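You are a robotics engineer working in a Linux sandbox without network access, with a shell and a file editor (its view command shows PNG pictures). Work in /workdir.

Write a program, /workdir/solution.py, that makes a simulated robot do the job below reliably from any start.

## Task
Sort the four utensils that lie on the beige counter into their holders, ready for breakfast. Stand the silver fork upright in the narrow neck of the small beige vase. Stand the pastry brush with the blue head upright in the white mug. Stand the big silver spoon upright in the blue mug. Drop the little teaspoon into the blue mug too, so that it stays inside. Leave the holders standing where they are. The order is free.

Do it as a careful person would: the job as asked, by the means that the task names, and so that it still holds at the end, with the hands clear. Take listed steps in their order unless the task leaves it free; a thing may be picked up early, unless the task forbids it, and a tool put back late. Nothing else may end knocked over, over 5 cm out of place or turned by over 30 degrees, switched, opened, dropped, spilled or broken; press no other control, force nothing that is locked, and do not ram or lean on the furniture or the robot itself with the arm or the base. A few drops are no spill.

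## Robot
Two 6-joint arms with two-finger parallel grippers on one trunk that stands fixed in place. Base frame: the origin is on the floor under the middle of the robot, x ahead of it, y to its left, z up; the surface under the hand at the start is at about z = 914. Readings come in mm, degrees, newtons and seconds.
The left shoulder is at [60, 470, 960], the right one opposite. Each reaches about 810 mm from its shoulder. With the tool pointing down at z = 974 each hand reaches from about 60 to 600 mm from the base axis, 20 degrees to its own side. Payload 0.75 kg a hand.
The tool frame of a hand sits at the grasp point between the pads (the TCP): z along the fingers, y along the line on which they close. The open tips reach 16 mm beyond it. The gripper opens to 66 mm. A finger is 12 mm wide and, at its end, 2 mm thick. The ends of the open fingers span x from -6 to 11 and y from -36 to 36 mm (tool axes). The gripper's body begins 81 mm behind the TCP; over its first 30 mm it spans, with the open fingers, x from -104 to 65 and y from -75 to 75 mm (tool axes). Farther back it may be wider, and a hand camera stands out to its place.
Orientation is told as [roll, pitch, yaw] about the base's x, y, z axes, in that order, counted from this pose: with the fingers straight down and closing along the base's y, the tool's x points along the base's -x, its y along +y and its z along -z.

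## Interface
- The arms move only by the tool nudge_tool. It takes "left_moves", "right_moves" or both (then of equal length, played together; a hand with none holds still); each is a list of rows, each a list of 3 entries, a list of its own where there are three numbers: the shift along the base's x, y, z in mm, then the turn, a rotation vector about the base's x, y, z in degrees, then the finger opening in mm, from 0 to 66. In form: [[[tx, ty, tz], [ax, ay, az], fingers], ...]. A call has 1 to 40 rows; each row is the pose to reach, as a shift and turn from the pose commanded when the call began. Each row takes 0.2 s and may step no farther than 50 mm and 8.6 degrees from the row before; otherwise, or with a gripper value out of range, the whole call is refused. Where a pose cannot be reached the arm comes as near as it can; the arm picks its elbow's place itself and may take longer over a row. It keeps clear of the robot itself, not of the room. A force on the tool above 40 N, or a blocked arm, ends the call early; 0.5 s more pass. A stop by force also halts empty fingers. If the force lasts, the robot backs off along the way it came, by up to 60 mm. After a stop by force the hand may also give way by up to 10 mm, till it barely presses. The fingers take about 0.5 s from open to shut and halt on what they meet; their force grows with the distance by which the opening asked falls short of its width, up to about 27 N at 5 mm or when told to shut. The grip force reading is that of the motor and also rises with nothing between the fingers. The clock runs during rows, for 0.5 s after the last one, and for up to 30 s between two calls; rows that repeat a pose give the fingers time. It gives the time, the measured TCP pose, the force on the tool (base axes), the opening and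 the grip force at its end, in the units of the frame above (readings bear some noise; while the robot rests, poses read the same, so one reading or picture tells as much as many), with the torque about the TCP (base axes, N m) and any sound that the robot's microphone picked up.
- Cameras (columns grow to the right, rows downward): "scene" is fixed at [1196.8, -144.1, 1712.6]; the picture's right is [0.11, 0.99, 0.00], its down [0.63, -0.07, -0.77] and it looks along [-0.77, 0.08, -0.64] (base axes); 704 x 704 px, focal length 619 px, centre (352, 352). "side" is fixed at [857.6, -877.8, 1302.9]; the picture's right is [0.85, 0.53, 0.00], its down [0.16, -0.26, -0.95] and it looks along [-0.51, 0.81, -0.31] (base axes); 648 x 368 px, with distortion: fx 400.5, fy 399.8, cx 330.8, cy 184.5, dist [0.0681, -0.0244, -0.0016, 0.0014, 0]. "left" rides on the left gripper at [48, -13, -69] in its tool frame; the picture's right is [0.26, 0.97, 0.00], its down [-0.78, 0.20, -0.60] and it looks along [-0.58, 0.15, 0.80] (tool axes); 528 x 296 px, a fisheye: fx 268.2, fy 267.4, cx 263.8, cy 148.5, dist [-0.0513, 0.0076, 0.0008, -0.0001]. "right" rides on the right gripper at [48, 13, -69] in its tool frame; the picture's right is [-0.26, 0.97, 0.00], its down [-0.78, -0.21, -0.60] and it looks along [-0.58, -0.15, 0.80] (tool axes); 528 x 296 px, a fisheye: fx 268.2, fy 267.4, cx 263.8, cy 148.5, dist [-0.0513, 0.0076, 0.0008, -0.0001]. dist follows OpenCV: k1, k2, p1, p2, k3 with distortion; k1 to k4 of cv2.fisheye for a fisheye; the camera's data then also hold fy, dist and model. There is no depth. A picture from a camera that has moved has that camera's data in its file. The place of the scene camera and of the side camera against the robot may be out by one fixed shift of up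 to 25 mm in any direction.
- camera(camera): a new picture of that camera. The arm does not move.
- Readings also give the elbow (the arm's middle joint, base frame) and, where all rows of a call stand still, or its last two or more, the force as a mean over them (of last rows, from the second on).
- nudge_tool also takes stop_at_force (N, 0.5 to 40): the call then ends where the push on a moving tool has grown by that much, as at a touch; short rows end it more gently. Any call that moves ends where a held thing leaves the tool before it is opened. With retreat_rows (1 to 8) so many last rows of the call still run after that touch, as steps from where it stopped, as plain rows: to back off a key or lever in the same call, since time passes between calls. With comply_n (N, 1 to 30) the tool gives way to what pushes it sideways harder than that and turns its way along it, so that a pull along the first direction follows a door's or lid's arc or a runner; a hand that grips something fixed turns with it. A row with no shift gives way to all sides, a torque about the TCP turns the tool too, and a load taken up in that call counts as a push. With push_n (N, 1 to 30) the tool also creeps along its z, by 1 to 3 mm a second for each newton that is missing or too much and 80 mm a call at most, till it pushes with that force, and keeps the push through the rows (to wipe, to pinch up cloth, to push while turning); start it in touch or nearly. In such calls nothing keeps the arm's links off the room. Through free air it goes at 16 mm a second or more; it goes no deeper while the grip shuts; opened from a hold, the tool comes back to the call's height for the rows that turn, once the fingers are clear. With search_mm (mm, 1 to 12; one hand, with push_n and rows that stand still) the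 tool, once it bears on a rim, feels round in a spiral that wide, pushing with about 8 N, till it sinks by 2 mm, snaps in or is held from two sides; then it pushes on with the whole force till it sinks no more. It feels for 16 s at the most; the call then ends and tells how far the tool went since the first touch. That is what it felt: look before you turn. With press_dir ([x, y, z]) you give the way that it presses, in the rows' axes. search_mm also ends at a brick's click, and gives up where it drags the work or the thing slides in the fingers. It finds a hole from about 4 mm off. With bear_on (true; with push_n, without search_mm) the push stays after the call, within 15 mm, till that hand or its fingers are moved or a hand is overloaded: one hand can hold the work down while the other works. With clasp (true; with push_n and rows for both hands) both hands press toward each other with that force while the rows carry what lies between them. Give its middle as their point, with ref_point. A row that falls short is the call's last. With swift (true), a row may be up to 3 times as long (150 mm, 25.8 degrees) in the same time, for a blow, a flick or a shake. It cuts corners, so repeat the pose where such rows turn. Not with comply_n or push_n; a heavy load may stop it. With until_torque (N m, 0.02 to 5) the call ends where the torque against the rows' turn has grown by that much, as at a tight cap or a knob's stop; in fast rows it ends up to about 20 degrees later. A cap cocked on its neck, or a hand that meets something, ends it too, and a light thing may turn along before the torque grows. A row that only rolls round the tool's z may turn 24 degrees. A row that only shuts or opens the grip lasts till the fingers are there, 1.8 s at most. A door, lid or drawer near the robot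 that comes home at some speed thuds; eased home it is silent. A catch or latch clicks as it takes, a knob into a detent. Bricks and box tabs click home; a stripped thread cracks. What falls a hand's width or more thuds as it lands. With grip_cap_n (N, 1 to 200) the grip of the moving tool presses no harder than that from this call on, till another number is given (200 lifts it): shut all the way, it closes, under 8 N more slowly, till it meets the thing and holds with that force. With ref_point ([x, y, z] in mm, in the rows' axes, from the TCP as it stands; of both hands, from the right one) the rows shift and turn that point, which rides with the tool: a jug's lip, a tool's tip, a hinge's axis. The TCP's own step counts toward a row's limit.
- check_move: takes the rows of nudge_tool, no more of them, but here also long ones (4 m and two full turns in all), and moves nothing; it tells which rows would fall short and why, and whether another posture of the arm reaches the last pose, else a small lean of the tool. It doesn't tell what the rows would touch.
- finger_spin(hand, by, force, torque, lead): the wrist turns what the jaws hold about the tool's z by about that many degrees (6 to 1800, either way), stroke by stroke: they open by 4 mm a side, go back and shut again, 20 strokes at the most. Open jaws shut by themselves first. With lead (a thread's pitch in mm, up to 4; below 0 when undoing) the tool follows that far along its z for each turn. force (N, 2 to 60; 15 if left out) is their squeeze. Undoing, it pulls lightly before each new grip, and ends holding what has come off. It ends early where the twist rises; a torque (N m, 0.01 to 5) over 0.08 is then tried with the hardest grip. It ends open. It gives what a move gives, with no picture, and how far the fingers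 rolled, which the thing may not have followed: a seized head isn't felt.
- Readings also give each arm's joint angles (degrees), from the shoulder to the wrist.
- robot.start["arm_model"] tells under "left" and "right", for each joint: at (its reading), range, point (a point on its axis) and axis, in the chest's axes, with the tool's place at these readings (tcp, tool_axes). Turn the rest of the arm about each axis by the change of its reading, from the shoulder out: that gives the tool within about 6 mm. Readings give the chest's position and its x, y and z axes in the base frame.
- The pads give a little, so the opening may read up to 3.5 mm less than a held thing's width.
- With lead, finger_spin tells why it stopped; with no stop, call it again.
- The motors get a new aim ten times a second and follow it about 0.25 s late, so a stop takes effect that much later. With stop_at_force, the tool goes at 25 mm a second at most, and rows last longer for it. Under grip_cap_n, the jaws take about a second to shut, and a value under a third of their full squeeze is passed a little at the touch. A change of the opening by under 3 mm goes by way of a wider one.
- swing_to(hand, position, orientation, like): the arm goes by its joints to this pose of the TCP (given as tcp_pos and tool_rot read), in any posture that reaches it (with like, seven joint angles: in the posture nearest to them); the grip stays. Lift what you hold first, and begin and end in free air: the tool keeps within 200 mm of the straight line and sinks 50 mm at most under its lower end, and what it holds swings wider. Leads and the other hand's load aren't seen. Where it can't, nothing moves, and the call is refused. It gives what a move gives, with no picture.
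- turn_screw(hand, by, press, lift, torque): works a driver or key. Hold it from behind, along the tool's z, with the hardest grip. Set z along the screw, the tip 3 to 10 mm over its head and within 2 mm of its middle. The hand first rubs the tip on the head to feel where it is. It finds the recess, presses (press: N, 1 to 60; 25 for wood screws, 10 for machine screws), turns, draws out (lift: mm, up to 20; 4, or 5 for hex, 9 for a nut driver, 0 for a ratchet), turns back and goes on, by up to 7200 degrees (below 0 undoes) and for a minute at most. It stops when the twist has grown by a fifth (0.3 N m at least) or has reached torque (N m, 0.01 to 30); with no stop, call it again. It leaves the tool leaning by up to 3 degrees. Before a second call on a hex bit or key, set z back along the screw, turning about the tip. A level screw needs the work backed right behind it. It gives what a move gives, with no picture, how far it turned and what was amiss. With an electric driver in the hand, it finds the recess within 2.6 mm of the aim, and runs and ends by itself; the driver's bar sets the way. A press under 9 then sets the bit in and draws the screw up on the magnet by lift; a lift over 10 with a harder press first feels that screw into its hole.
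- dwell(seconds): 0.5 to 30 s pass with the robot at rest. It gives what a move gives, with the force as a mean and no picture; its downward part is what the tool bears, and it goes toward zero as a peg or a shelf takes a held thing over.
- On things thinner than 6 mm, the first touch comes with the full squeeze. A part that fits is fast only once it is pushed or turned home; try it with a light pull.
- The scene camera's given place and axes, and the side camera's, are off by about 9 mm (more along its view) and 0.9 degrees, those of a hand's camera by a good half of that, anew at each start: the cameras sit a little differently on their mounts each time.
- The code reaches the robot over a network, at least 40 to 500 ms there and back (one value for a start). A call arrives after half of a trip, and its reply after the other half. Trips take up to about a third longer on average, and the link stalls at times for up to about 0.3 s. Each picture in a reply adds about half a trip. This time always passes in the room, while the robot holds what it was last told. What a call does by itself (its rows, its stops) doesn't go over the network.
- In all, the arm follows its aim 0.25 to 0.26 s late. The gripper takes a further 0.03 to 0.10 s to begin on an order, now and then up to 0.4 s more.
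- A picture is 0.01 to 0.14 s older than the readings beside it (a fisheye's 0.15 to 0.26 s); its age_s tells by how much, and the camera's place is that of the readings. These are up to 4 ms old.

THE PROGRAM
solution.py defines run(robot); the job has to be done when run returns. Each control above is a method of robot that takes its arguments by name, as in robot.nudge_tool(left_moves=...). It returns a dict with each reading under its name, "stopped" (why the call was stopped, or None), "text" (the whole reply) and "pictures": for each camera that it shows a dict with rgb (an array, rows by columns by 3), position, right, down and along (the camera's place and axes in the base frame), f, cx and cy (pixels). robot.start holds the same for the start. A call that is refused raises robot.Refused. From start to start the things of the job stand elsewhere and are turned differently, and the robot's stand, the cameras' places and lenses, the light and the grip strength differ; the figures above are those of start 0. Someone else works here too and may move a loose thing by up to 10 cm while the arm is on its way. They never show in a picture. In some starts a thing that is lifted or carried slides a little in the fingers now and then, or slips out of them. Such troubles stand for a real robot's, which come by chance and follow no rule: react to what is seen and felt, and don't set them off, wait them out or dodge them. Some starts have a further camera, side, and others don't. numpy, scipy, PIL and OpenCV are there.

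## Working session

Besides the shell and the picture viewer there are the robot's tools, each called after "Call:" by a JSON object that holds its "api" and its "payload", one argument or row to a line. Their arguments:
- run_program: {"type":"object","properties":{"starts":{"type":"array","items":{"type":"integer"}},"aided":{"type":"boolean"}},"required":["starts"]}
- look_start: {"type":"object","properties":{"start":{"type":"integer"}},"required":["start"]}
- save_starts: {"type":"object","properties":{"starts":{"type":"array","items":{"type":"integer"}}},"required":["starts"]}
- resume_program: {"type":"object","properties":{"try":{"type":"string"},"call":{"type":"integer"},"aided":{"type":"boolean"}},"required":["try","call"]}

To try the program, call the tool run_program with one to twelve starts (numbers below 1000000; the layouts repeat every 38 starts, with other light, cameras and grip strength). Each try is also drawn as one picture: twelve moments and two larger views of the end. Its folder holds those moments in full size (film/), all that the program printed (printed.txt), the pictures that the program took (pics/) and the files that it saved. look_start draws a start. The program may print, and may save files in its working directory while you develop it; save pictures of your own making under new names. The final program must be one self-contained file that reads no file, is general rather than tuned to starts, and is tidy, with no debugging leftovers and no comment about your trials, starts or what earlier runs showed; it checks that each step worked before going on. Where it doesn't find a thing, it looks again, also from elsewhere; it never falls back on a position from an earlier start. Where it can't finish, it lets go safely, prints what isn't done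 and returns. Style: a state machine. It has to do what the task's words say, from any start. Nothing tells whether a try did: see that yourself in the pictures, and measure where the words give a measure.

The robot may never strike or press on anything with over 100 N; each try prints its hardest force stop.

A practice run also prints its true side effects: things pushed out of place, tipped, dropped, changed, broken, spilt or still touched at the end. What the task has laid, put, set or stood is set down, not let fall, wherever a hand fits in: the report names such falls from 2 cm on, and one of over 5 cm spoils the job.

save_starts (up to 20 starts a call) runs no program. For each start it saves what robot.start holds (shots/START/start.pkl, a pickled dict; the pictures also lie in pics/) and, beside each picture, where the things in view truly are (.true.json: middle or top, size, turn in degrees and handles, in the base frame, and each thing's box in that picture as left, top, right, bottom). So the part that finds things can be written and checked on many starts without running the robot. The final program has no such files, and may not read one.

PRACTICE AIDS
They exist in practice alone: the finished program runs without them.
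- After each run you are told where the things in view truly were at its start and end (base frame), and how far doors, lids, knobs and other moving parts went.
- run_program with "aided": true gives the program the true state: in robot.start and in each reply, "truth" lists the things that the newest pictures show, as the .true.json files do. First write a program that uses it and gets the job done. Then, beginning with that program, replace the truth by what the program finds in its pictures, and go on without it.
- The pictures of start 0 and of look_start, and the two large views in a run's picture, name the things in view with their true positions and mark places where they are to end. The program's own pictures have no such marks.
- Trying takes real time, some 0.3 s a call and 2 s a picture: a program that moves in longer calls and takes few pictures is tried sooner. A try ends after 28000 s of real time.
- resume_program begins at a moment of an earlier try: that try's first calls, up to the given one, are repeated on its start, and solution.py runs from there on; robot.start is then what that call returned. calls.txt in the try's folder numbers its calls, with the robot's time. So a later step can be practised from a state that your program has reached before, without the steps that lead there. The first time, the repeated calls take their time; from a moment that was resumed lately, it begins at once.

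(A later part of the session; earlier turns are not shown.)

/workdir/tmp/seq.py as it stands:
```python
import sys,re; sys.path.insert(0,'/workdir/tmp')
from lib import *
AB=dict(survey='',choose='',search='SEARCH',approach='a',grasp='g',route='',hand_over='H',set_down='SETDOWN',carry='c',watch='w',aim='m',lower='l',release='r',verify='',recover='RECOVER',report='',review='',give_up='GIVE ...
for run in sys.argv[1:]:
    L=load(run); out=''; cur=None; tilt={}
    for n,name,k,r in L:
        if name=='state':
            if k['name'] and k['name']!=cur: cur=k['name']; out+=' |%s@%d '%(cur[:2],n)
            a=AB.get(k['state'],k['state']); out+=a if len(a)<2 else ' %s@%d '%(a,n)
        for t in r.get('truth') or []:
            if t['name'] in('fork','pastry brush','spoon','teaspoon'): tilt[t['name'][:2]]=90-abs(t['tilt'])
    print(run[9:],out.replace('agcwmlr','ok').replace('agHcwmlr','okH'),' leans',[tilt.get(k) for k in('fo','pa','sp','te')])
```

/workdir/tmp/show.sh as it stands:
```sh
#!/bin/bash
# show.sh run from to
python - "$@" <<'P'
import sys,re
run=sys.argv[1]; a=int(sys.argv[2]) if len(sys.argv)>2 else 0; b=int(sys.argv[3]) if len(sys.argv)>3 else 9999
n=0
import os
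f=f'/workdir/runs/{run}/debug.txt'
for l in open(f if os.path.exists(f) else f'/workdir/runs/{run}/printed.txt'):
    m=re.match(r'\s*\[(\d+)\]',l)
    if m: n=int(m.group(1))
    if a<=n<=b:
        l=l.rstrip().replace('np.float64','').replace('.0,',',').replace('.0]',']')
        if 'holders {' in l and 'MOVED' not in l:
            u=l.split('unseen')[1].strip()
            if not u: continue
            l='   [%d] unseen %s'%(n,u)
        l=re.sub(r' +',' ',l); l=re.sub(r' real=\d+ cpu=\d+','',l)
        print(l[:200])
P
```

Call:
{"api": "run_program", "payload": {
  "starts": [79,78,153,155,157,158,159,162,163,165,167,169],
  "aided": true
}}

```text
start 79: the program ran to its end; ended at 499 s after 198 calls; force stops 0; side effects: none; picture: runs/011_start79/film.png
truly, at the start (base frame, mm): spoon middle [583.0, 214.0, 923.0], turned 101.0 degrees; mug middle [407.0, 141.0, 961.0], turned 122.0 degrees; fork middle [430.0, -285.0, 925.0], turned -179.0 degrees; small vase middle [580.0, 58.0, 959.0], turned -95.0 degrees; pastry brush middle [513.0, -177.0, 920.0], turned -156.0 degrees; mug middle [438.0, -20.0, 961.0], turned -18.0 degrees; teaspoon middle [337.0, 328.0, 921.0], turned -28.0 degrees
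truly, at the end (base frame, mm): spoon middle [447.0, 125.0, 1015.0], turned 167.0 degrees; mug middle [407.0, 141.0, 961.0], turned 123.0 degrees; fork middle [574.0, 40.0, 1008.0], turned -110.0 degrees; small vase middle [580.0, 58.0, 959.0], turned -95.0 degrees; pastry brush middle [408.0, 16.0, 1023.0], turned 107.0 degrees; mug middle [438.0, -20.0, 961.0], turned -18.0 degrees; teaspoon middle [391.0, 132.0, 988.0], turned -12.0 degrees; cutlery drawer middle [486.0, 472.0, 751.0], slid to 0.0 (shut 0.0, open 380.0)
truly, parts that move: dial turns from 0 (shut) to 355 (open) degrees: 0 at the start, 0 to 0 on the way, 0 at the end; utensil drawer slides from 0 (shut) to 380 (open) mm: 0 at the start, 0 to 0 on the way, 0 at the end; cutlery drawer slides from 0 (shut) to 380 (open) mm: 0 at the start, 0 to 0 on the way, 0 at the end
END real=1330 cpu=150 mem=379

start 78: the program ran to its end; ended at 504 s after 216 calls; force stops 0; side effects: none; picture: runs/011_start78/film.png
truly, at the start (base frame, mm): spoon middle [643.0, 269.0, 923.0], turned 164.0 degrees; mug middle [493.0, 98.0, 961.0], turned -67.0 degrees; fork middle [429.0, -290.0, 925.0], turned -110.0 degrees; small vase middle [615.0, 122.0, 959.0], turned 148.0 degrees; pastry brush middle [609.0, -154.0, 920.0], turned 169.0 degrees; mug middle [422.0, -61.0, 961.0], turned 162.0 degrees; teaspoon middle [487.0, 350.0, 921.0], turned -118.0 degrees
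truly, at the end (base frame, mm): spoon middle [493.0, 144.0, 1013.0], turned -102.0 degrees; mug middle [493.0, 98.0, 961.0], turned -67.0 degrees; fork middle [622.0, 104.0, 1008.0], turned -68.0 degrees; small vase middle [615.0, 122.0, 959.0], turned 148.0 degrees; pastry brush middle [435.0, -35.0, 1023.0], turned 96.0 degrees; mug middle [422.0, -61.0, 961.0], turned 162.0 degrees; teaspoon middle [458.0, 107.0, 989.0], turned 16.0 degrees
truly, parts that move: dial turns from 0 (shut) to 355 (open) degrees: 0 at the start, 0 to 0 on the way, 0 at the end; utensil drawer slides from 0 (shut) to 380 (open) mm: 0 at the start, 0 to 0 on the way, 0 at the end; cutlery drawer slides from 0 (shut) to 380 (open) mm: 0 at the start, 0 to 0 on the way, 0 at the end
END real=1424 cpu=173 mem=385

start 153: the program ran to its end; ended at 447 s after 189 calls; force stops 0; side effects: none; picture: runs/011_start153/film.png
truly, at the start (base frame, mm): spoon middle [450.0, 253.0, 923.0], turned 0.0 degrees; mug middle [435.0, 164.0, 961.0], turned 11.0 degrees; fork middle [441.0, -253.0, 925.0], turned -153.0 degrees; small vase middle [613.0, 125.0, 959.0], turned -29.0 degrees; pastry brush middle [574.0, -80.0, 920.0], turned 170.0 degrees; mug middle [328.0, -65.0, 961.0], turned -73.0 degrees; teaspoon middle [496.0, 446.0, 921.0], turned -27.0 degrees
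truly, at the end (base frame, mm): spoon middle [409.0, 189.0, 1014.0], turned -68.0 degrees; mug middle [435.0, 163.0, 961.0], turned 11.0 degrees; fork middle [620.0, 107.0, 1009.0], turned -74.0 degrees; small vase middle [613.0, 125.0, 959.0], turned -29.0 degrees; pastry brush middle [310.0, -18.0, 1023.0], turned 119.0 degrees; mug middle [328.0, -65.0, 961.0], turned -73.0 degrees; teaspoon middle [441.0, 161.0, 986.0], turned -151.0 degrees; cutlery drawer middle [486.0, 472.0, 751.0], slid to 0.0 (shut 0.0, open 380.0); towel drawer middle [486.0, -543.0, 751.0], slid to 0.0 (shut 0.0, open 380.0)
truly, parts that move: dial turns from 0 (shut) to 355 (open) degrees: 0 at the start, 0 to 0 on the way, 0 at the end; utensil drawer slides from 0 (shut) to 380 (open) mm: 0 at the start, 0 to 0 on the way, 0 at the end; cutlery drawer slides from 0 (shut) to 380 (open) mm: 0 at the start, 0 to 0 on the way, 0 at the end; towel drawer slides from 0 (shut) to 380 (open) mm: 0 at the start, 0 to 0 on the way, 0 at the end
END real=1324 cpu=146 mem=383

start 155: the program ran to its end; ended at 438 s after 183 calls; force stops 0; side effects: none; picture: runs/011_start155/film.png
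truly, at the start (base frame, mm): spoon middle [583.0, 214.0, 923.0], turned 101.0 degrees; mug middle [407.0, 141.0, 961.0], turned 122.0 degrees; fork middle [430.0, -285.0, 925.0], turned -179.0 degrees; small vase middle [580.0, 58.0, 959.0], turned -95.0 degrees; pastry brush middle [513.0, -177.0, 920.0], turned -156.0 degrees; mug middle [438.0, -20.0, 961.0], turned -18.0 degrees; teaspoon middle [337.0, 328.0, 921.0], turned -28.0 degrees; cutlery drawer middle [486.0, 472.0, 751.0], slid to 0.0 (shut 0.0, open 380.0)
truly, at the end (base frame, mm): spoon middle [387.0, 127.0, 1013.0], turned 0.0 degrees; mug middle [407.0, 141.0, 961.0], turned 123.0 degrees; fork middle [573.0, 40.0, 1013.0], turned -108.0 degrees; small vase middle [580.0, 58.0, 959.0], turned -95.0 degrees; pastry brush middle [410.0, 16.0, 1024.0], turned 94.0 degrees; mug middle [438.0, -20.0, 961.0], turned -18.0 degrees; teaspoon middle [417.0, 102.0, 986.0], turned 59.0 degrees; cutlery drawer middle [486.0, 472.0, 751.0], slid to 0.0 (shut 0.0, open 380.0)
truly, parts that move: cutlery drawer slides from 0 (shut) to 380 (open) mm: 0 at the start, 0 to 0 on the way, 0 at the end; dial turns from 0 (shut) to 355 (open) degrees: 0 at the start, 0 to 0 on the way, 0 at the end; utensil drawer slides from 0 (shut) to 380 (open) mm: 0 at the start, 0 to 0 on the way, 0 at the end
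END real=1310 cpu=140 mem=374

start 157: the program ran to its end; ended at 450 s after 185 calls; force stops 0; side effects: none; picture: runs/011_start157/film.png
truly, at the start (base frame, mm): spoon middle [427.0, 148.0, 923.0], turned 5.0 degrees; mug middle [447.0, 64.0, 961.0], turned -1.0 degrees; fork middle [449.0, -303.0, 925.0], turned 45.0 degrees; small vase middle [617.0, 21.0, 959.0], turned -6.0 degrees; pastry brush middle [438.0, -170.0, 920.0], turned 0.0 degrees; mug middle [394.0, -71.0, 961.0], turned 94.0 degrees; teaspoon middle [439.0, 351.0, 921.0], turned -58.0 degrees
truly, at the end (base frame, mm): spoon middle [430.0, 94.0, 1014.0], turned -88.0 degrees; mug middle [447.0, 64.0, 961.0], turned -1.0 degrees; fork middle [610.0, 3.0, 1008.0], turned -112.0 degrees; small vase middle [617.0, 21.0, 959.0], turned -6.0 degrees; pastry brush middle [424.0, -103.0, 1024.0], turned -34.0 degrees; mug middle [394.0, -71.0, 961.0], turned 94.0 degrees; teaspoon middle [402.0, 53.0, 989.0], turned 22.0 degrees
truly, parts that move: dial turns from 0 (shut) to 355 (open) degrees: 0 at the start, 0 to 0 on the way, 0 at the end; utensil drawer slides from 0 (shut) to 380 (open) mm: 0 at the start, 0 to 0 on the way, 0 at the end; cutlery drawer slides from 0 (shut) to 380 (open) mm: 0 at the start, 0 to 0 on the way, 0 at the end
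END real=1238 cpu=144 mem=374

start 158: the program ran to its end; ended at 440 s after 173 calls; force stops 0; side effects: none; picture: runs/011_start158/film.png
truly, at the start (base frame, mm): spoon middle [450.0, 183.0, 923.0], turned 0.0 degrees; mug middle [425.0, 104.0, 961.0], turned -173.0 degrees; fork middle [368.0, -300.0, 925.0], turned 87.0 degrees; small vase middle [536.0, -53.0, 959.0], turned -50.0 degrees; pastry brush middle [458.0, -292.0, 920.0], turned 80.0 degrees; mug middle [364.0, -25.0, 961.0], turned -147.0 degrees; teaspoon middle [406.0, 293.0, 921.0], turned 52.0 degrees
truly, at the end (base frame, mm): spoon middle [442.0, 136.0, 1014.0], turned -73.0 degrees; mug middle [425.0, 104.0, 961.0], turned -173.0 degrees; fork middle [534.0, -72.0, 1008.0], turned -94.0 degrees; small vase middle [536.0, -53.0, 959.0], turned -50.0 degrees; pastry brush middle [390.0, -47.0, 1023.0], turned -72.0 degrees; mug middle [364.0, -25.0, 961.0], turned -147.0 degrees; teaspoon middle [468.0, 98.0, 987.0], turned -179.0 degrees
truly, parts that move: dial turns from 0 (shut) to 355 (open) degrees: 0 at the start, 0 to 0 on the way, 0 at the end; utensil drawer slides from 0 (shut) to 380 (open) mm: 0 at the start, 0 to 0 on the way, 0 at the end; cutlery drawer slides from 0 (shut) to 380 (open) mm: 0 at the start, 0 to 0 on the way, 0 at the end
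END real=1313 cpu=140 mem=368

start 159: the program ran to its end; ended at 571 s after 234 calls; force stops 0; side effects: none; picture: runs/011_start159/film.png
truly, at the start (base frame, mm): spoon middle [550.0, 225.0, 923.0], turned -12.0 degrees; mug middle [354.0, 120.0, 961.0], turned -79.0 degrees; fork middle [568.0, -263.0, 925.0], turned 119.0 degrees; small vase middle [670.0, 125.0, 959.0], turned -18.0 degrees; pastry brush middle [470.0, -66.0, 920.0], turned 90.0 degrees; mug middle [342.0, -28.0, 961.0], turned 164.0 degrees; teaspoon middle [399.0, 316.0, 921.0], turned -77.0 degrees; towel drawer middle [486.0, -493.0, 751.0], slid to 0.0 (shut 0.0, open 380.0)
truly, at the end (base frame, mm): spoon middle [350.0, 168.0, 1013.0], turned -86.0 degrees; mug middle [355.0, 121.0, 961.0], turned -79.0 degrees; fork middle [679.0, 108.0, 1008.0], turned -59.0 degrees; small vase middle [670.0, 125.0, 959.0], turned -18.0 degrees; pastry brush middle [334.0, -12.0, 1024.0], turned 140.0 degrees; mug middle [342.0, -28.0, 961.0], turned 164.0 degrees; teaspoon middle [355.0, 113.0, 986.0], turned 80.0 degrees; towel drawer middle [486.0, -493.0, 751.0], slid to 0.0 (shut 0.0, open 380.0); cutlery drawer middle [486.0, 522.0, 751.0], slid to 0.0 (shut 0.0, open 380.0)
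truly, parts that move: towel drawer slides from 0 (shut) to 380 (open) mm: 0 at the start, 0 to 0 on the way, 0 at the end; dial turns from 0 (shut) to 355 (open) degrees: 0 at the start, 0 to 0 on the way, 0 at the end; utensil drawer slides from 0 (shut) to 380 (open) mm: 0 at the start, 0 to 0 on the way, 0 at the end; cutlery drawer slides from 0 (shut) to 380 (open) mm: 0 at the start, 0 to 0 on the way, 0 at the end
Interrupted in recover: stopped in row 1 (left hand): the held thing left the tool; the commanded pose is now the measured one
END real=1517 cpu=182 mem=381

start 162: the program ran to its end; ended at 449 s after 183 calls; force stops 0; side effects: none; picture: runs/011_start162/film.png
truly, at the start (base frame, mm): spoon middle [450.0, 104.0, 923.0], turned 0.0 degrees; mug middle [537.0, -56.0, 961.0], turned -144.0 degrees; fork middle [566.0, -305.0, 925.0], turned 76.0 degrees; small vase middle [670.0, -155.0, 959.0], turned 165.0 degrees; pastry brush middle [371.0, -228.0, 920.0], turned -166.0 degrees; mug middle [313.0, -120.0, 961.0], turned -170.0 degrees; teaspoon middle [395.0, 207.0, 921.0], turned 26.0 degrees
truly, at the end (base frame, mm): spoon middle [547.0, -15.0, 1013.0], turned -82.0 degrees; mug middle [537.0, -56.0, 961.0], turned -144.0 degrees; fork middle [664.0, -173.0, 1008.0], turned -108.0 degrees; small vase middle [670.0, -155.0, 959.0], turned 166.0 degrees; pastry brush middle [334.0, -150.0, 1024.0], turned -93.0 degrees; mug middle [313.0, -120.0, 961.0], turned -170.0 degrees; teaspoon middle [570.0, -63.0, 987.0], turned 155.0 degrees; towel drawer middle [486.0, -493.0, 751.0], slid to 0.0 (shut 0.0, open 380.0); cutlery drawer middle [486.0, 522.0, 751.0], slid to 0.0 (shut 0.0, open 380.0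)
truly, parts that move: dial turns from 0 (shut) to 355 (open) degrees: 0 at the start, 0 to 0 on the way, 0 at the end; utensil drawer slides from 0 (shut) to 380 (open) mm: 0 at the start, 0 to 0 on the way, 0 at the end; towel drawer slides from 0 (shut) to 380 (open) mm: 0 at the start, 0 to 0 on the way, 0 at the end; cutlery drawer slides from 0 (shut) to 380 (open) mm: 0 at the start, 0 to 0 on the way, 0 at the end
END real=1316 cpu=140 mem=378

start 163: the program ran to its end; ended at 743 s after 282 calls; force stops 1, the hardest at 40 N; side effects: none; picture: runs/011_start163/film.png
truly, at the start (base frame, mm): spoon middle [500.0, 264.0, 923.0], turned 0.0 degrees; mug middle [469.0, 184.0, 961.0], turned 2.0 degrees; fork middle [527.0, -242.0, 925.0], turned -69.0 degrees; small vase middle [685.0, 151.0, 959.0], turned -172.0 degrees; pastry brush middle [513.0, -84.0, 920.0], turned -3.0 degrees; mug middle [379.0, 21.0, 961.0], turned -73.0 degrees; teaspoon middle [418.0, 389.0, 921.0], turned -28.0 degrees
truly, at the end (base frame, mm): spoon middle [447.0, 213.0, 1012.0], turned -75.0 degrees; mug middle [469.0, 184.0, 961.0], turned 2.0 degrees; fork middle [698.0, 141.0, 1016.0], turned -86.0 degrees; small vase middle [685.0, 151.0, 959.0], turned -172.0 degrees; pastry brush middle [341.0, 33.0, 1024.0], turned -172.0 degrees; mug middle [379.0, 21.0, 961.0], turned -73.0 degrees; teaspoon middle [447.0, 156.0, 990.0], turned 71.0 degrees
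truly, parts that move: dial turns from 0 (shut) to 355 (open) degrees: 0 at the start, 0 to 0 on the way, 0 at the end; utensil drawer slides from 0 (shut) to 380 (open) mm: 0 at the start, 0 to 0 on the way, 0 at the end; cutlery drawer slides from 0 (shut) to 380 (open) mm: 0 at the start, 0 to 0 on the way, 0 at the end
Interrupted in grasp: stopped in row 9 (left hand): the held thing left the tool; the commanded pose is now the measured one
Interrupted in grasp: stopped in row 9 (left hand): the held thing left the tool; the commanded pose is now the measured one
Interrupted in grasp: stopped in row 1 (left hand): the force on the tool passed its limit at 40 N (the readings are from after the stop); the commanded pose is now the measured one
END real=1888 cpu=222 mem=397

start 165: the program ran to its end; ended at 612 s after 244 calls; force stops 0; side effects: none; picture: runs/011_start165/film.png
truly, at the start (base frame, mm): spoon middle [597.0, 236.0, 923.0], turned 146.0 degrees; mug middle [440.0, 83.0, 961.0], turned -177.0 degrees; fork middle [533.0, -224.0, 925.0], turned -24.0 degrees; small vase middle [630.0, 22.0, 959.0], turned 117.0 degrees; pastry brush middle [558.0, -94.0, 920.0], turned -163.0 degrees; mug middle [378.0, -76.0, 961.0], turned 119.0 degrees; teaspoon middle [349.0, 418.0, 921.0], turned -99.0 degrees
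truly, at the end (base frame, mm): spoon middle [431.0, 69.0, 1013.0], turned 31.0 degrees; mug middle [440.0, 83.0, 961.0], turned -177.0 degrees; fork middle [620.0, 6.0, 1009.0], turned -121.0 degrees; small vase middle [630.0, 22.0, 959.0], turned 117.0 degrees; pastry brush middle [406.0, -120.0, 1023.0], turned -59.0 degrees; mug middle [378.0, -76.0, 961.0], turned 119.0 degrees; teaspoon middle [472.0, 107.0, 988.0], turned -124.0 degrees; cutlery drawer middle [486.0, 422.0, 751.0], slid to 0.0 (shut 0.0, open 380.0)
truly, parts that move: dial turns from 0 (shut) to 355 (open) degrees: 0 at the start, 0 to 0 on the way, 0 at the end; cutlery drawer slides from 0 (shut) to 380 (open) mm: 0 at the start, 0 to 0 on the way, 0 at the end
Interrupted in grasp: stopped in row 1 (right hand): the held thing left the tool; the commanded pose is now the measured one
Interrupted in hand_over: a short move would swing the arm
Interrupted in hand_over: a pose is out of reach
Interrupted in hand_over: a pose is out of reach
END real=1670 cpu=189 mem=380

start 167: the program ran to its end; ended at 773 s after 268 calls; force stops 0; side effects: none; picture: runs/011_start167/film.png
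truly, at the start (base frame, mm): spoon middle [543.0, 187.0, 923.0], turned 162.0 degrees; mug middle [366.0, 130.0, 961.0], turned 69.0 degrees; fork middle [576.0, -278.0, 925.0], turned -107.0 degrees; small vase middle [555.0, 27.0, 959.0], turned -37.0 degrees; pastry brush middle [413.0, -224.0, 920.0], turned 14.0 degrees; mug middle [410.0, -87.0, 961.0], turned 172.0 degrees; teaspoon middle [463.0, 351.0, 921.0], turned -55.0 degrees
truly, at the end (base frame, mm): spoon middle [330.0, 113.0, 1014.0], turned -2.0 degrees; mug middle [366.0, 130.0, 961.0], turned 69.0 degrees; fork middle [536.0, 24.0, 1013.0], turned -163.0 degrees; small vase middle [555.0, 27.0, 959.0], turned -37.0 degrees; pastry brush middle [442.0, -116.0, 1009.0], turned -77.0 degrees; mug middle [410.0, -87.0, 961.0], turned 172.0 degrees; teaspoon middle [379.0, 132.0, 987.0], turned -124.0 degrees
truly, parts that move: dial turns from 0 (shut) to 355 (open) degrees: 0 at the start, 0 to 0 on the way, 0 at the end; utensil drawer slides from 0 (shut) to 380 (open) mm: 0 at the start, 0 to 0 on the way, 0 at the end; cutlery drawer slides from 0 (shut) to 380 (open) mm: 0 at the start, 0 to 0 on the way, 0 at the end
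Interrupted in carry: stopped in row 11 (left hand): the held thing left the tool; the commanded pose is now the measured one
Interrupted in grasp: stopped in row 9 (left hand): the held thing left the tool; the commanded pose is now the measured one
END real=1926 cpu=235 mem=397

start 169: the program ran to its end; ended at 490 s after 198 calls; force stops 0; side effects: none; picture: runs/011_start169/film.png
truly, at the start (base frame, mm): spoon middle [475.0, 326.0, 923.0], turned -75.0 degrees; mug middle [354.0, 135.0, 961.0], turned -160.0 degrees; fork middle [372.0, -303.0, 925.0], turned -42.0 degrees; small vase middle [631.0, 34.0, 959.0], turned -32.0 degrees; pastry brush middle [407.0, -77.0, 920.0], turned -179.0 degrees; mug middle [412.0, 1.0, 961.0], turned 180.0 degrees; teaspoon middle [556.0, 342.0, 921.0], turned -91.0 degrees
truly, at the end (base frame, mm): spoon middle [382.0, 169.0, 1014.0], turned -109.0 degrees; mug middle [354.0, 135.0, 961.0], turned -160.0 degrees; fork middle [622.0, 17.0, 1008.0], turned -118.0 degrees; small vase middle [631.0, 34.0, 959.0], turned -32.0 degrees; pastry brush middle [436.0, -31.0, 1024.0], turned -71.0 degrees; mug middle [412.0, 1.0, 961.0], turned 180.0 degrees; teaspoon middle [346.0, 128.0, 988.0], turned 30.0 degrees
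truly, parts that move: dial turns from 0 (shut) to 355 (open) degrees: 0 at the start, 0 to 0 on the way, 0 at the end; towel drawer slides from 0 (shut) to 380 (open) mm: 0 at the start, 0 to 0 on the way, 0 at the end; utensil drawer slides from 0 (shut) to 380 (open) mm: 0 at the start, 0 to 0 on the way, 0 at the end; cutlery drawer slides from 0 (shut) to 380 (open) mm: 0 at the start, 0 to 0 on the way, 0 at the end
END real=1395 cpu=160 mem=372
```

```bash
cd /workdir && python tmp/seq.py $(cd runs; ls -d 011_*); tmp/show.sh 011_start165 22 125 | grep -v -E "calib|glide" | cut -c1-185
```

```text
153  |fo@22 okH |br@72 ok |sp@108 ok |te@146 ok  leans [-19, 10, -13, 18]
155  |fo@22 ok |br@62 ok |sp@99 ok |te@138 ok inspect@174   leans [-12, 7, -16, 16]
157  |fo@22 ok |br@65 ok |sp@104 ok |te@141 ok  leans [-20, 8, -15, -16]
158  |fo@22 ok |br@58 ok |sp@95 ok |te@131 ok  leans [-19, -9, -14, 17]
159  |fo@22 okH |br@79 ok |sp@115 ag RECOVER@129  RECOVER@130  SEARCH@133 ok |te@184 agcwmcwmlr  leans [-19, -8, -16, -24]
162  |fo@22 ok |br@60 ok |sp@97 ok |te@134 ok  leans [-19, -7, -16, 17]
163  |fo@22 okH |br@81 ok |sp@118 ag RECOVER@132  SEARCH@135 agcwmcwmlr |te@193 ag RECOVER@207  SEARCH@210 ag RECOVER@237 ok  leans [-2, -8, -18, -1]
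165  |fo@22 ok |br@58 ag RECOVER@71  SEARCH@75 ok |sp@121 agH RECOVER@139 H RECOVER@148 H RECOVER@155 Hcwmlr |te@196 ok  leans [-19, -11, -16, -20]
167  |fo@22 agaok |br@68 ok |sp@106 ag SETDOWN@120 agc RECOVER@141  SEARCH@144 ok |te@192 ag RECOVER@206  SEARCH@209 ok  leans [-12, -33, -15, -21]
169  |fo@22 ok |br@60 aok |sp@102 agaok |te@153 ok  leans [-19, -6, -16, -18]
78  |fo@22 okH |br@80 ok |sp@116 ag SETDOWN@129 ok |te@174 ok  leans [-20, 10, -16, -16]
79  |fo@22 ok |br@62 ok |sp@108 agcwmcwmlr |te@154 ok  leans [-19, 10, -10, -20]
 [22] found timer q=0.62 seen=5.9 at [728.5 169.7]
 [22] found blue mug q=0.69 seen=5.6 at [455.4 84.5]
 [22] found white mug q=0.63 seen=5.7 at [386.1 -92. ]
 [22] found vase q=0.46 seen=5.1 at [627.5 24.4]
 [22] found fork q=0.64 seen=5.4 at [ 533.3 -223.6 -24.2] up 1 | vs truth dc [0.3 0.4 0.2] z [915.5 935. ]/[914, 936] tilt 0 yaw -24.0 (0,-24)
 [22] found brush q=0.76 seen=5.4 at [ 558. -93. -162.5] up 1 | vs truth dc [ 0. 1. -1.2] z [918. 919.5]/[914, 925] tilt 0 yaw -163.0 (0,-163)
 [22] found spoon q=0.70 seen=4.3 at [593.3 238. -33.5] up 1 | vs truth dc [-3.7 2. 0.6] z [915.5 931.8]/[914, 932] tilt 0 yaw 146.0 (0,-34)
 [22] found teaspoon q=0.69 seen=3.1 at [344.4 418.6 82. ] up 1 | vs truth dc [-4.6 0.6 0.1] z [915.1 927.1]/[914, 928] tilt 0 yaw -99.0 (0,82)
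[22] t=54 CHOOSE None None None
 plan fork Pick(cost=(0.48886912709841945), hand='right', option=array([106., 0., 0., 0.]))
[22] t=54 APPROACH fork right [106. 0. 0. 0.]
 [25] lying q=0.63 | vs truth dc [0.3 0.4 0.2] z [915.5 935. ]/[914, 936] tilt 0 yaw -24.0 (0,-24)
 [25] found fork q=0.63 seen=1.8 at [ 532.8 -223.5 -24. ] up 1 | vs truth dc [-0.2 0.5 0.2] z [915.5 935. ]/[914, 936] tilt 0 yaw -24.0 (0,-24)
[25] t=89 GRASP fork right [106. 0. 0. 0.]
 [26] reach r [ 541. -227.1 958.3] err [-1.7 1.4 1.4] 0.2 F [5, 2.7, 7.1] w 46.3
 [28] lying q=0.55 | vs truth dc [ 1.6 -0.3 0.2] z [915.5 935. ]/[914, 936] tilt 0 yaw -24.0 (0,-24)
 [30] reach r [ 542.9 -227.5 944.3] err [-0.5 0.7 -0. ] 0.1 F [24.6, 10.8, 3.3] w 25.1
 [32] reach r [ 542.4 -227.7 930.3] err [0.8 1.5 1.1] 0.5 F [-23.5, -12, 1.9] w 25.4
 [33] grip r 0 -> 5.7/33.7 F [-2.4, -2.4, 12.2] z 931.4
 [34] reach r [ 542.4 -227.7 960.3] err [ 0.8 0.8 -2.6] 0.2 F [-22.6, -9.7, -8.5] w 5.8
 [35] reach r [ 531.2 -233.4 1010.3] err [-0.7 -0.6 1.4] 0.3 F [0.7, 1.4, -8.2] w 5.8
[35] t=109 ROUTE fork right [0. 7. 0. 0.]
[35] t=109 CARRY fork right [240. 7. 0. 0.]
[36] t=117 WATCH fork right [240. 7. 0. 0.]
[37] t=124 AIM fork right [240. 7. 0. 0.]
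 [39] held q=0.72 seen=1.7 foot moved [-0.1 -0.8 -0.9] tcp-in-utensil [106.1 0.7 18.6] w=5.8 | vs truth dc [-1. 1.7 4.7] z [1065.2 1260.2]/[1060, 1256] tilt 91 yaw -125.0 (90,-96)
 [40] reach r [ 616.9 5.6 1132.5] err [-0.9 2.1 2.2] 0.3 F [23.5, 14.4, -1.8] w 5.8
[40] t=129 LOWER fork right [240. 7. 0. 0.]
 [41] reach r [ 616.9 5.6 1117.5] err [ 0.3 -0.8 1.5] 0.2 F [3.6, 3.3, 5.4] w 5.8
 [43] held q=0.59 seen=1.8 foot moved [ 3.5 -1. -1. ] tcp-in-utensil [109.6 0.6 17.8] w=5.8 | vs truth dc [-1.7 1.4 2.1] z [1010.1 1204.2]/[1007, 1203] tilt 93 yaw -126.0 (88,-125)
 [44] reach r [ 617.6 6.2 1119. ] err [ 0.3 -0.3 -1.3] 0.2 F [-21.4, -12.4, -0.8] w 5.8
 [45] reach r [ 617.6 6.2 1091. ] err [ 0.4 -0.1 0.8] 0.2 F [2.7, 3, 5.4] w 5.8
 [46] reach r [ 618.4 7.7 1057.5] err [0.2 0.2 0.3] 0.1 F [5, 2.9, 5] w 5.8
 [48] held q=0.57 seen=1.3 foot moved [-0. 0.4 0.5] tcp-in-utensil [109.6 0.4 17.9] w=5.8 | vs truth dc [-1.5 1.8 1.9] z [ 948.9 1143. ]/[946, 1142] tilt 93 yaw -122.0 (88,-121)
 [49] reach r [ 616. 5.1 1041.4] err [-0.7 -0. -1.8] 0.2 F [-4.4, -2.3, 3] w 5.8
 [51] reach r [ 617.2 5.9 1027.5] err [-0.8 0.2 1.7] 0.2 F [-12, -9.4, 5.3] w 5.8
[51] t=146 RELEASE fork right [240. 7. 0. 0.]
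 [53] grip r 12 -> 11.6/0.3 F [8.1, 3.7, -1.6] z 1029.8
 [54] grip r 46 -> 45.9/0.1 F [6.2, 3.1, -2.3] z 1029.1
 [55] reach r [ 592.9 -37.6 1037.3] err [-1.3 2.1 -0.6] 0.2 F [20.2, 12.8, -3.6] w 45.9
[55] t=153 VERIFY fork right [240. 7. 0. 0.]
 [58] standing fork [240. 7. 0.] q=0.50 seen=2.0 lean 23 az -120 | vs truth dc [-1.8 0.9 -0.4] z [ 918.3 1099.1]/[912, 1105] tilt 109 yaw -121.0 (72,-123)
[58] t=153 CHOOSE fork right [240. 22.5 9.4]
 plan brush Pick(cost=(0.12560000000000002), hand='right', option=array([118., 20., 0., 180.]))
[58] t=153 APPROACH brush right [118. 20. 0. 180.]
 [62] lying q=0.75 | vs truth dc [ 1.6 1. -1.2] z [918. 919.5]/[914, 925] tilt 0 yaw -163.0 (0,-163)
 [62] found brush q=0.76 seen=1.6 at [ 557. -94. -163.] up 1 | vs truth dc [-1. -0. -1.2] z [918. 919.5]/[914, 925] tilt 0 yaw -163.0 (0,-163)
[62] t=174 GRASP brush right [118. 20. 0. 180.]
 [63] reach r [540.3 -99. 960.8] err [-1.2 0.4 -0.7] 0.3 F [5.4, 3.6, 7.6] w 45.9
 [65] lying q=0.74 | vs truth dc [ 3.1 1.2 -1.2] z [918. 919.5]/[914, 925] tilt 0 yaw -163.0 (0,-162)
 [66] reach r [542.2 -98.7 946.8] err [ 0. -0.5 -0.8] 0.3 F [23.4, 20, 3] w 38.8
 [68] reach r [541.8 -99. 932.8] err [-0.7 -0.5 0.9] 0.3 F [-16.8, -14.6, -0.6] w 38.9
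 [69] grip r 0 -> 21.2/32.9 F [12.1, 10.9, 12.8] z 933.7
 [70] reach r [541.8 -99. 962.8] err [-0.6 1. -2.8] 0.3 F [-18.9, -13.7, -7.3] w 0.0
 [71] STOPPED stopped in row 1 (right hand): the held thing left the tool; the commanded pose is now the measured one
Interrupted in grasp: stopped in row 1 (right hand): the held thing left the tool; the commanded pose is now the measured one
[71] t=191 RECOVER brush right [0. 7. 0. 0.]
 [72] grip r 0 -> 0.0/26.1 F [10.4, 8.4, 4.5] z 961.9
 [73] grip l 46 -> 45.8/0.0 F [-0.4, 1.1, -0.2] z 1160.2
 [74] grip r 46 -> 46.2/0.0 F [2, 0.4, 1.2] z 961.4
 [75] reach r [ 535.9 -102.7 1021.4] err [-0.2 -0.2 -3.4] 0.3 F [-16.4, -11.9, -10.1] w 46.2
[75] t=199 CHOOSE brush right [0. 7. 0. 0.]
[75] t=199 SEARCH None right None
 [87] found brush q=0.79 seen=2.9 at [ 553.6 -94.1 -161.3] up 1 | vs truth dc [-0.4 -0.1 -1.2] z [918. 919.5]/[914, 925] tilt 0 yaw -162.0 (0,-161)
[87] t=233 CHOOSE None right None
 plan brush Pick(cost=(0.18249236852106243), hand='right', option=array([118., 20., 0., 180.]))
[87] t=233 APPROACH brush right [118. 20. 0. 180.]
 [90] lying q=0.76 | vs truth dc [ 0.5 0.2 -1.2] z [918. 919.5]/[914, 925] tilt 0 yaw -162.0 (0,-162)
 [90] found brush q=0.76 seen=1.6 at [ 554.5 -93.9 -162. ] up 1 | vs truth dc [ 0.5 0.1 -1.2] z [918. 919.5]/[914, 925] tilt 0 yaw -162.0 (0,-162)
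[90] t=254 GRASP brush right [118. 20. 0. 180.]
 [91] reach r [ 535.3 -100.1 960.8] err [0.2 1.1 1.7] 0.2 F [2.4, 1.7, 4.5] w 45.7
 [93] lying q=0.64 | vs truth dc [-0.9 -0.3 -1.2] z [918. 919.5]/[914, 925] tilt 0 yaw -162.0 (0,-162)
 [94] reach r [ 534.2 -100.4 946.8] err [ 0. 0.4 -1.7] 0.3 F [23.5, 17.5, 2.7] w 38.7
 [96] reach r [ 533.9 -100.7 932.8] err [0. 1. 0.6] 0.5 F [6, 5.2, 14.2] w 38.5
 [97] grip r 0 -> 21.6/32.9 F [6, 4.9, 12.8] z 933.7
 [98] reach r [ 533.9 -100.7 962.8] err [-1. -0.4 -3.2] 0.4 F [-4.4, -3.9, -9.1] w 21.6
 [99] reach r [ 524. -108.4 1012.8] err [ 0.1 -0.8 -2.2] 0.2 F [-1.2, -0.2, -8.5] w 21.6
[99] t=273 ROUTE brush right [0. 7. 0. 0.]
[99] t=273 CARRY brush right [300. 7. 0. 0.]
[100] t=280 WATCH brush right [300. 7. 0. 0.]
[101] t=286 AIM brush right [300. 7. 0. 0.]
 [103] held q=0.77 seen=1.6 foot moved [ 2.6 1.2 -0.8] tcp-in-utensil [120.2 1.1 20.1] w=20.8 | vs truth dc [-1.2 0.5 -0.1] z [1076.7 1281.2]/[1076, 1283] tilt 97 yaw -57.0 (83,-57)
 [103] held q=0.77 seen=1.7 foot moved [1.2 1.2 0.9] tcp-in-utensil [122.2 -1.5 -10.7] w=20.8 | vs truth dc [-1.1 1.1 -1.9] z [1074.8 1279.5]/[1076, 1283] tilt 97 yaw -57.0 (83,-56)
 [104] reach r [ 405.7 -128.5 1148.5] err [ 1. -0.5 -0.3] 0.1 F [3.5, 1.3, 4.9] w 20.8
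[104] t=292 LOWER brush right [300. 7. 0. 0.]
 [105] reach r [ 405.7 -128.5 1133.5] err [ 1.1 -0.9 -2. ] 0.4 F [7.5, 2.2, 5.3] w 20.8
 [107] held q=0.73 seen=1.7 foot moved [-1.1 -0.8 -0.7] tcp-in-utensil [120.8 1.3 20. ] w=20.8 | vs truth dc [-0.6 1. -1.6] z [1013. 1217.9]/[1013, 1220] tilt 97 yaw -59.0 (84,-54)
 [107] held q=0.72 seen=1.7 foot moved [-0.1 -0.4 0.6] tcp-in-utensil [120.5 -1.9 -10.6] w=20.8 | vs truth dc [-0.2 1.6 -1.1] z [1013.5 1218.5]/[1013, 1220] tilt 97 yaw -59.0 (83,-54)
 [107] reach r [ 405.5 -129. 1132.1] err [ 1.3 -0.4 -0.6] 1.0 F [7.5, 2.2, 5.3] w 20.8
 [108] reach r [ 406.6 -131. 1104.1] err [-1.3 1. 1.9] 0.6 F [3.2, 2.1, 5.7] w 20.8
 [109] reach r [ 407.5 -132.4 1068.1] err [ 0.6 -0.7 -0.9] 0.2 F [4.5, 2.1, 5.5] w 20.8
 [111] held q=0.68 seen=1.3 foot moved [ 1.3 -0.9 -1.7] tcp-in-utensil [119. -0.1 19. ] w=20.8 | vs truth dc [-1.7 -0.1 1. ] z [ 950.8 1155.2]/[949, 1156] tilt 97 yaw -63.0 (83,-60)
 [111] held q=0.66 seen=1.3 foot moved [ 0.1 -1.6 -1.8] tcp-in-utensil [119.9 -3.3 -10.4] w=20.8 | vs truth dc [-1.5 1.4 -0. ] z [ 949.5 1154.6]/[949, 1156] tilt 97 yaw -63.0 (84,-49)
 [112] reach r [ 406.3 -132.2 1049.3] err [-0.2 0.8 0.7] 0.3 F [-0.5, -2.2, 3.6] w 20.8
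 [114] reach r [ 408.5 -131.3 1036.5] err [0.3 1.2 1.5] 0.5 F [-10.9, -3, 3.2] w 20.8
[114] t=311 RELEASE brush right [300. 7. 0. 0.]
 [116] grip r 27 -> 26.8/0.1 F [5.7, 2.8, -1] z 1038.6
 [117] grip r 46 -> 45.4/0.0 F [1.4, 1, -1.9] z 1038.8
 [118] reach r [ 434.5 -172.2 1055.5] err [-0.3 0.2 0.1] 0.4 F [-19.5, -3.3, -2.2] w 45.4
[118] t=318 VERIFY brush right [300. 7. 0. 0.]
 [121] standing brush [300. 7. 0.] q=0.53 seen=1.8 lean 9 az -53 | vs truth dc [-1.8 4.3 -1.3] z [ 919.9 1124. ]/[920, 1125] tilt 101 yaw -59.0 (81,-53)
[121] t=318 CHOOSE brush right [307.2 9. 13.8]
 plan spoon Pick(cost=(5.2766003951905684), hand='left', option=array([ 80., -10., 0., 0.]))
[121] t=318 APPROACH spoon left [ 80. -10. 0. 0.]
 [125] lying q=0.64 | vs truth dc [-3.7 2. 0.6] z [915.5 931.8]/[914, 932] tilt 0 yaw 146.0 (0,-34)
 [125] found spoon q=0.64 seen=1.8 at [593.3 238.1 -34. ] up 1 | vs truth dc [-3.6 2.1 0.6] z [915.5 931.8]/[914, 932] tilt 0 yaw 146.0 (0,-34)
[125] t=335 GRASP spoon left [ 80. -10. 0. 0.]
```

```bash
cd /workdir; ls; wc -l src/*; cat build.sh
```

```text
build.sh
dev
pics
runs
shots
solution.py
src
start0
tmp
  250 src/a_geom.py
  131 src/b_calib.py
  143 src/c_shapes.py
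  348 src/d_sight.py
  322 src/e_plan.py
  192 src/f_body.py
  479 src/g_job.py
 1865 total
#!/bin/bash
cd /workdir
cat src/[a-z]_*.py > solution.py
[ "$1" = final ] || cat dev/debug.py $1 >> solution.py
python -c "import ast;ast.parse(open('solution.py').read())" && wc -l solution.py
```

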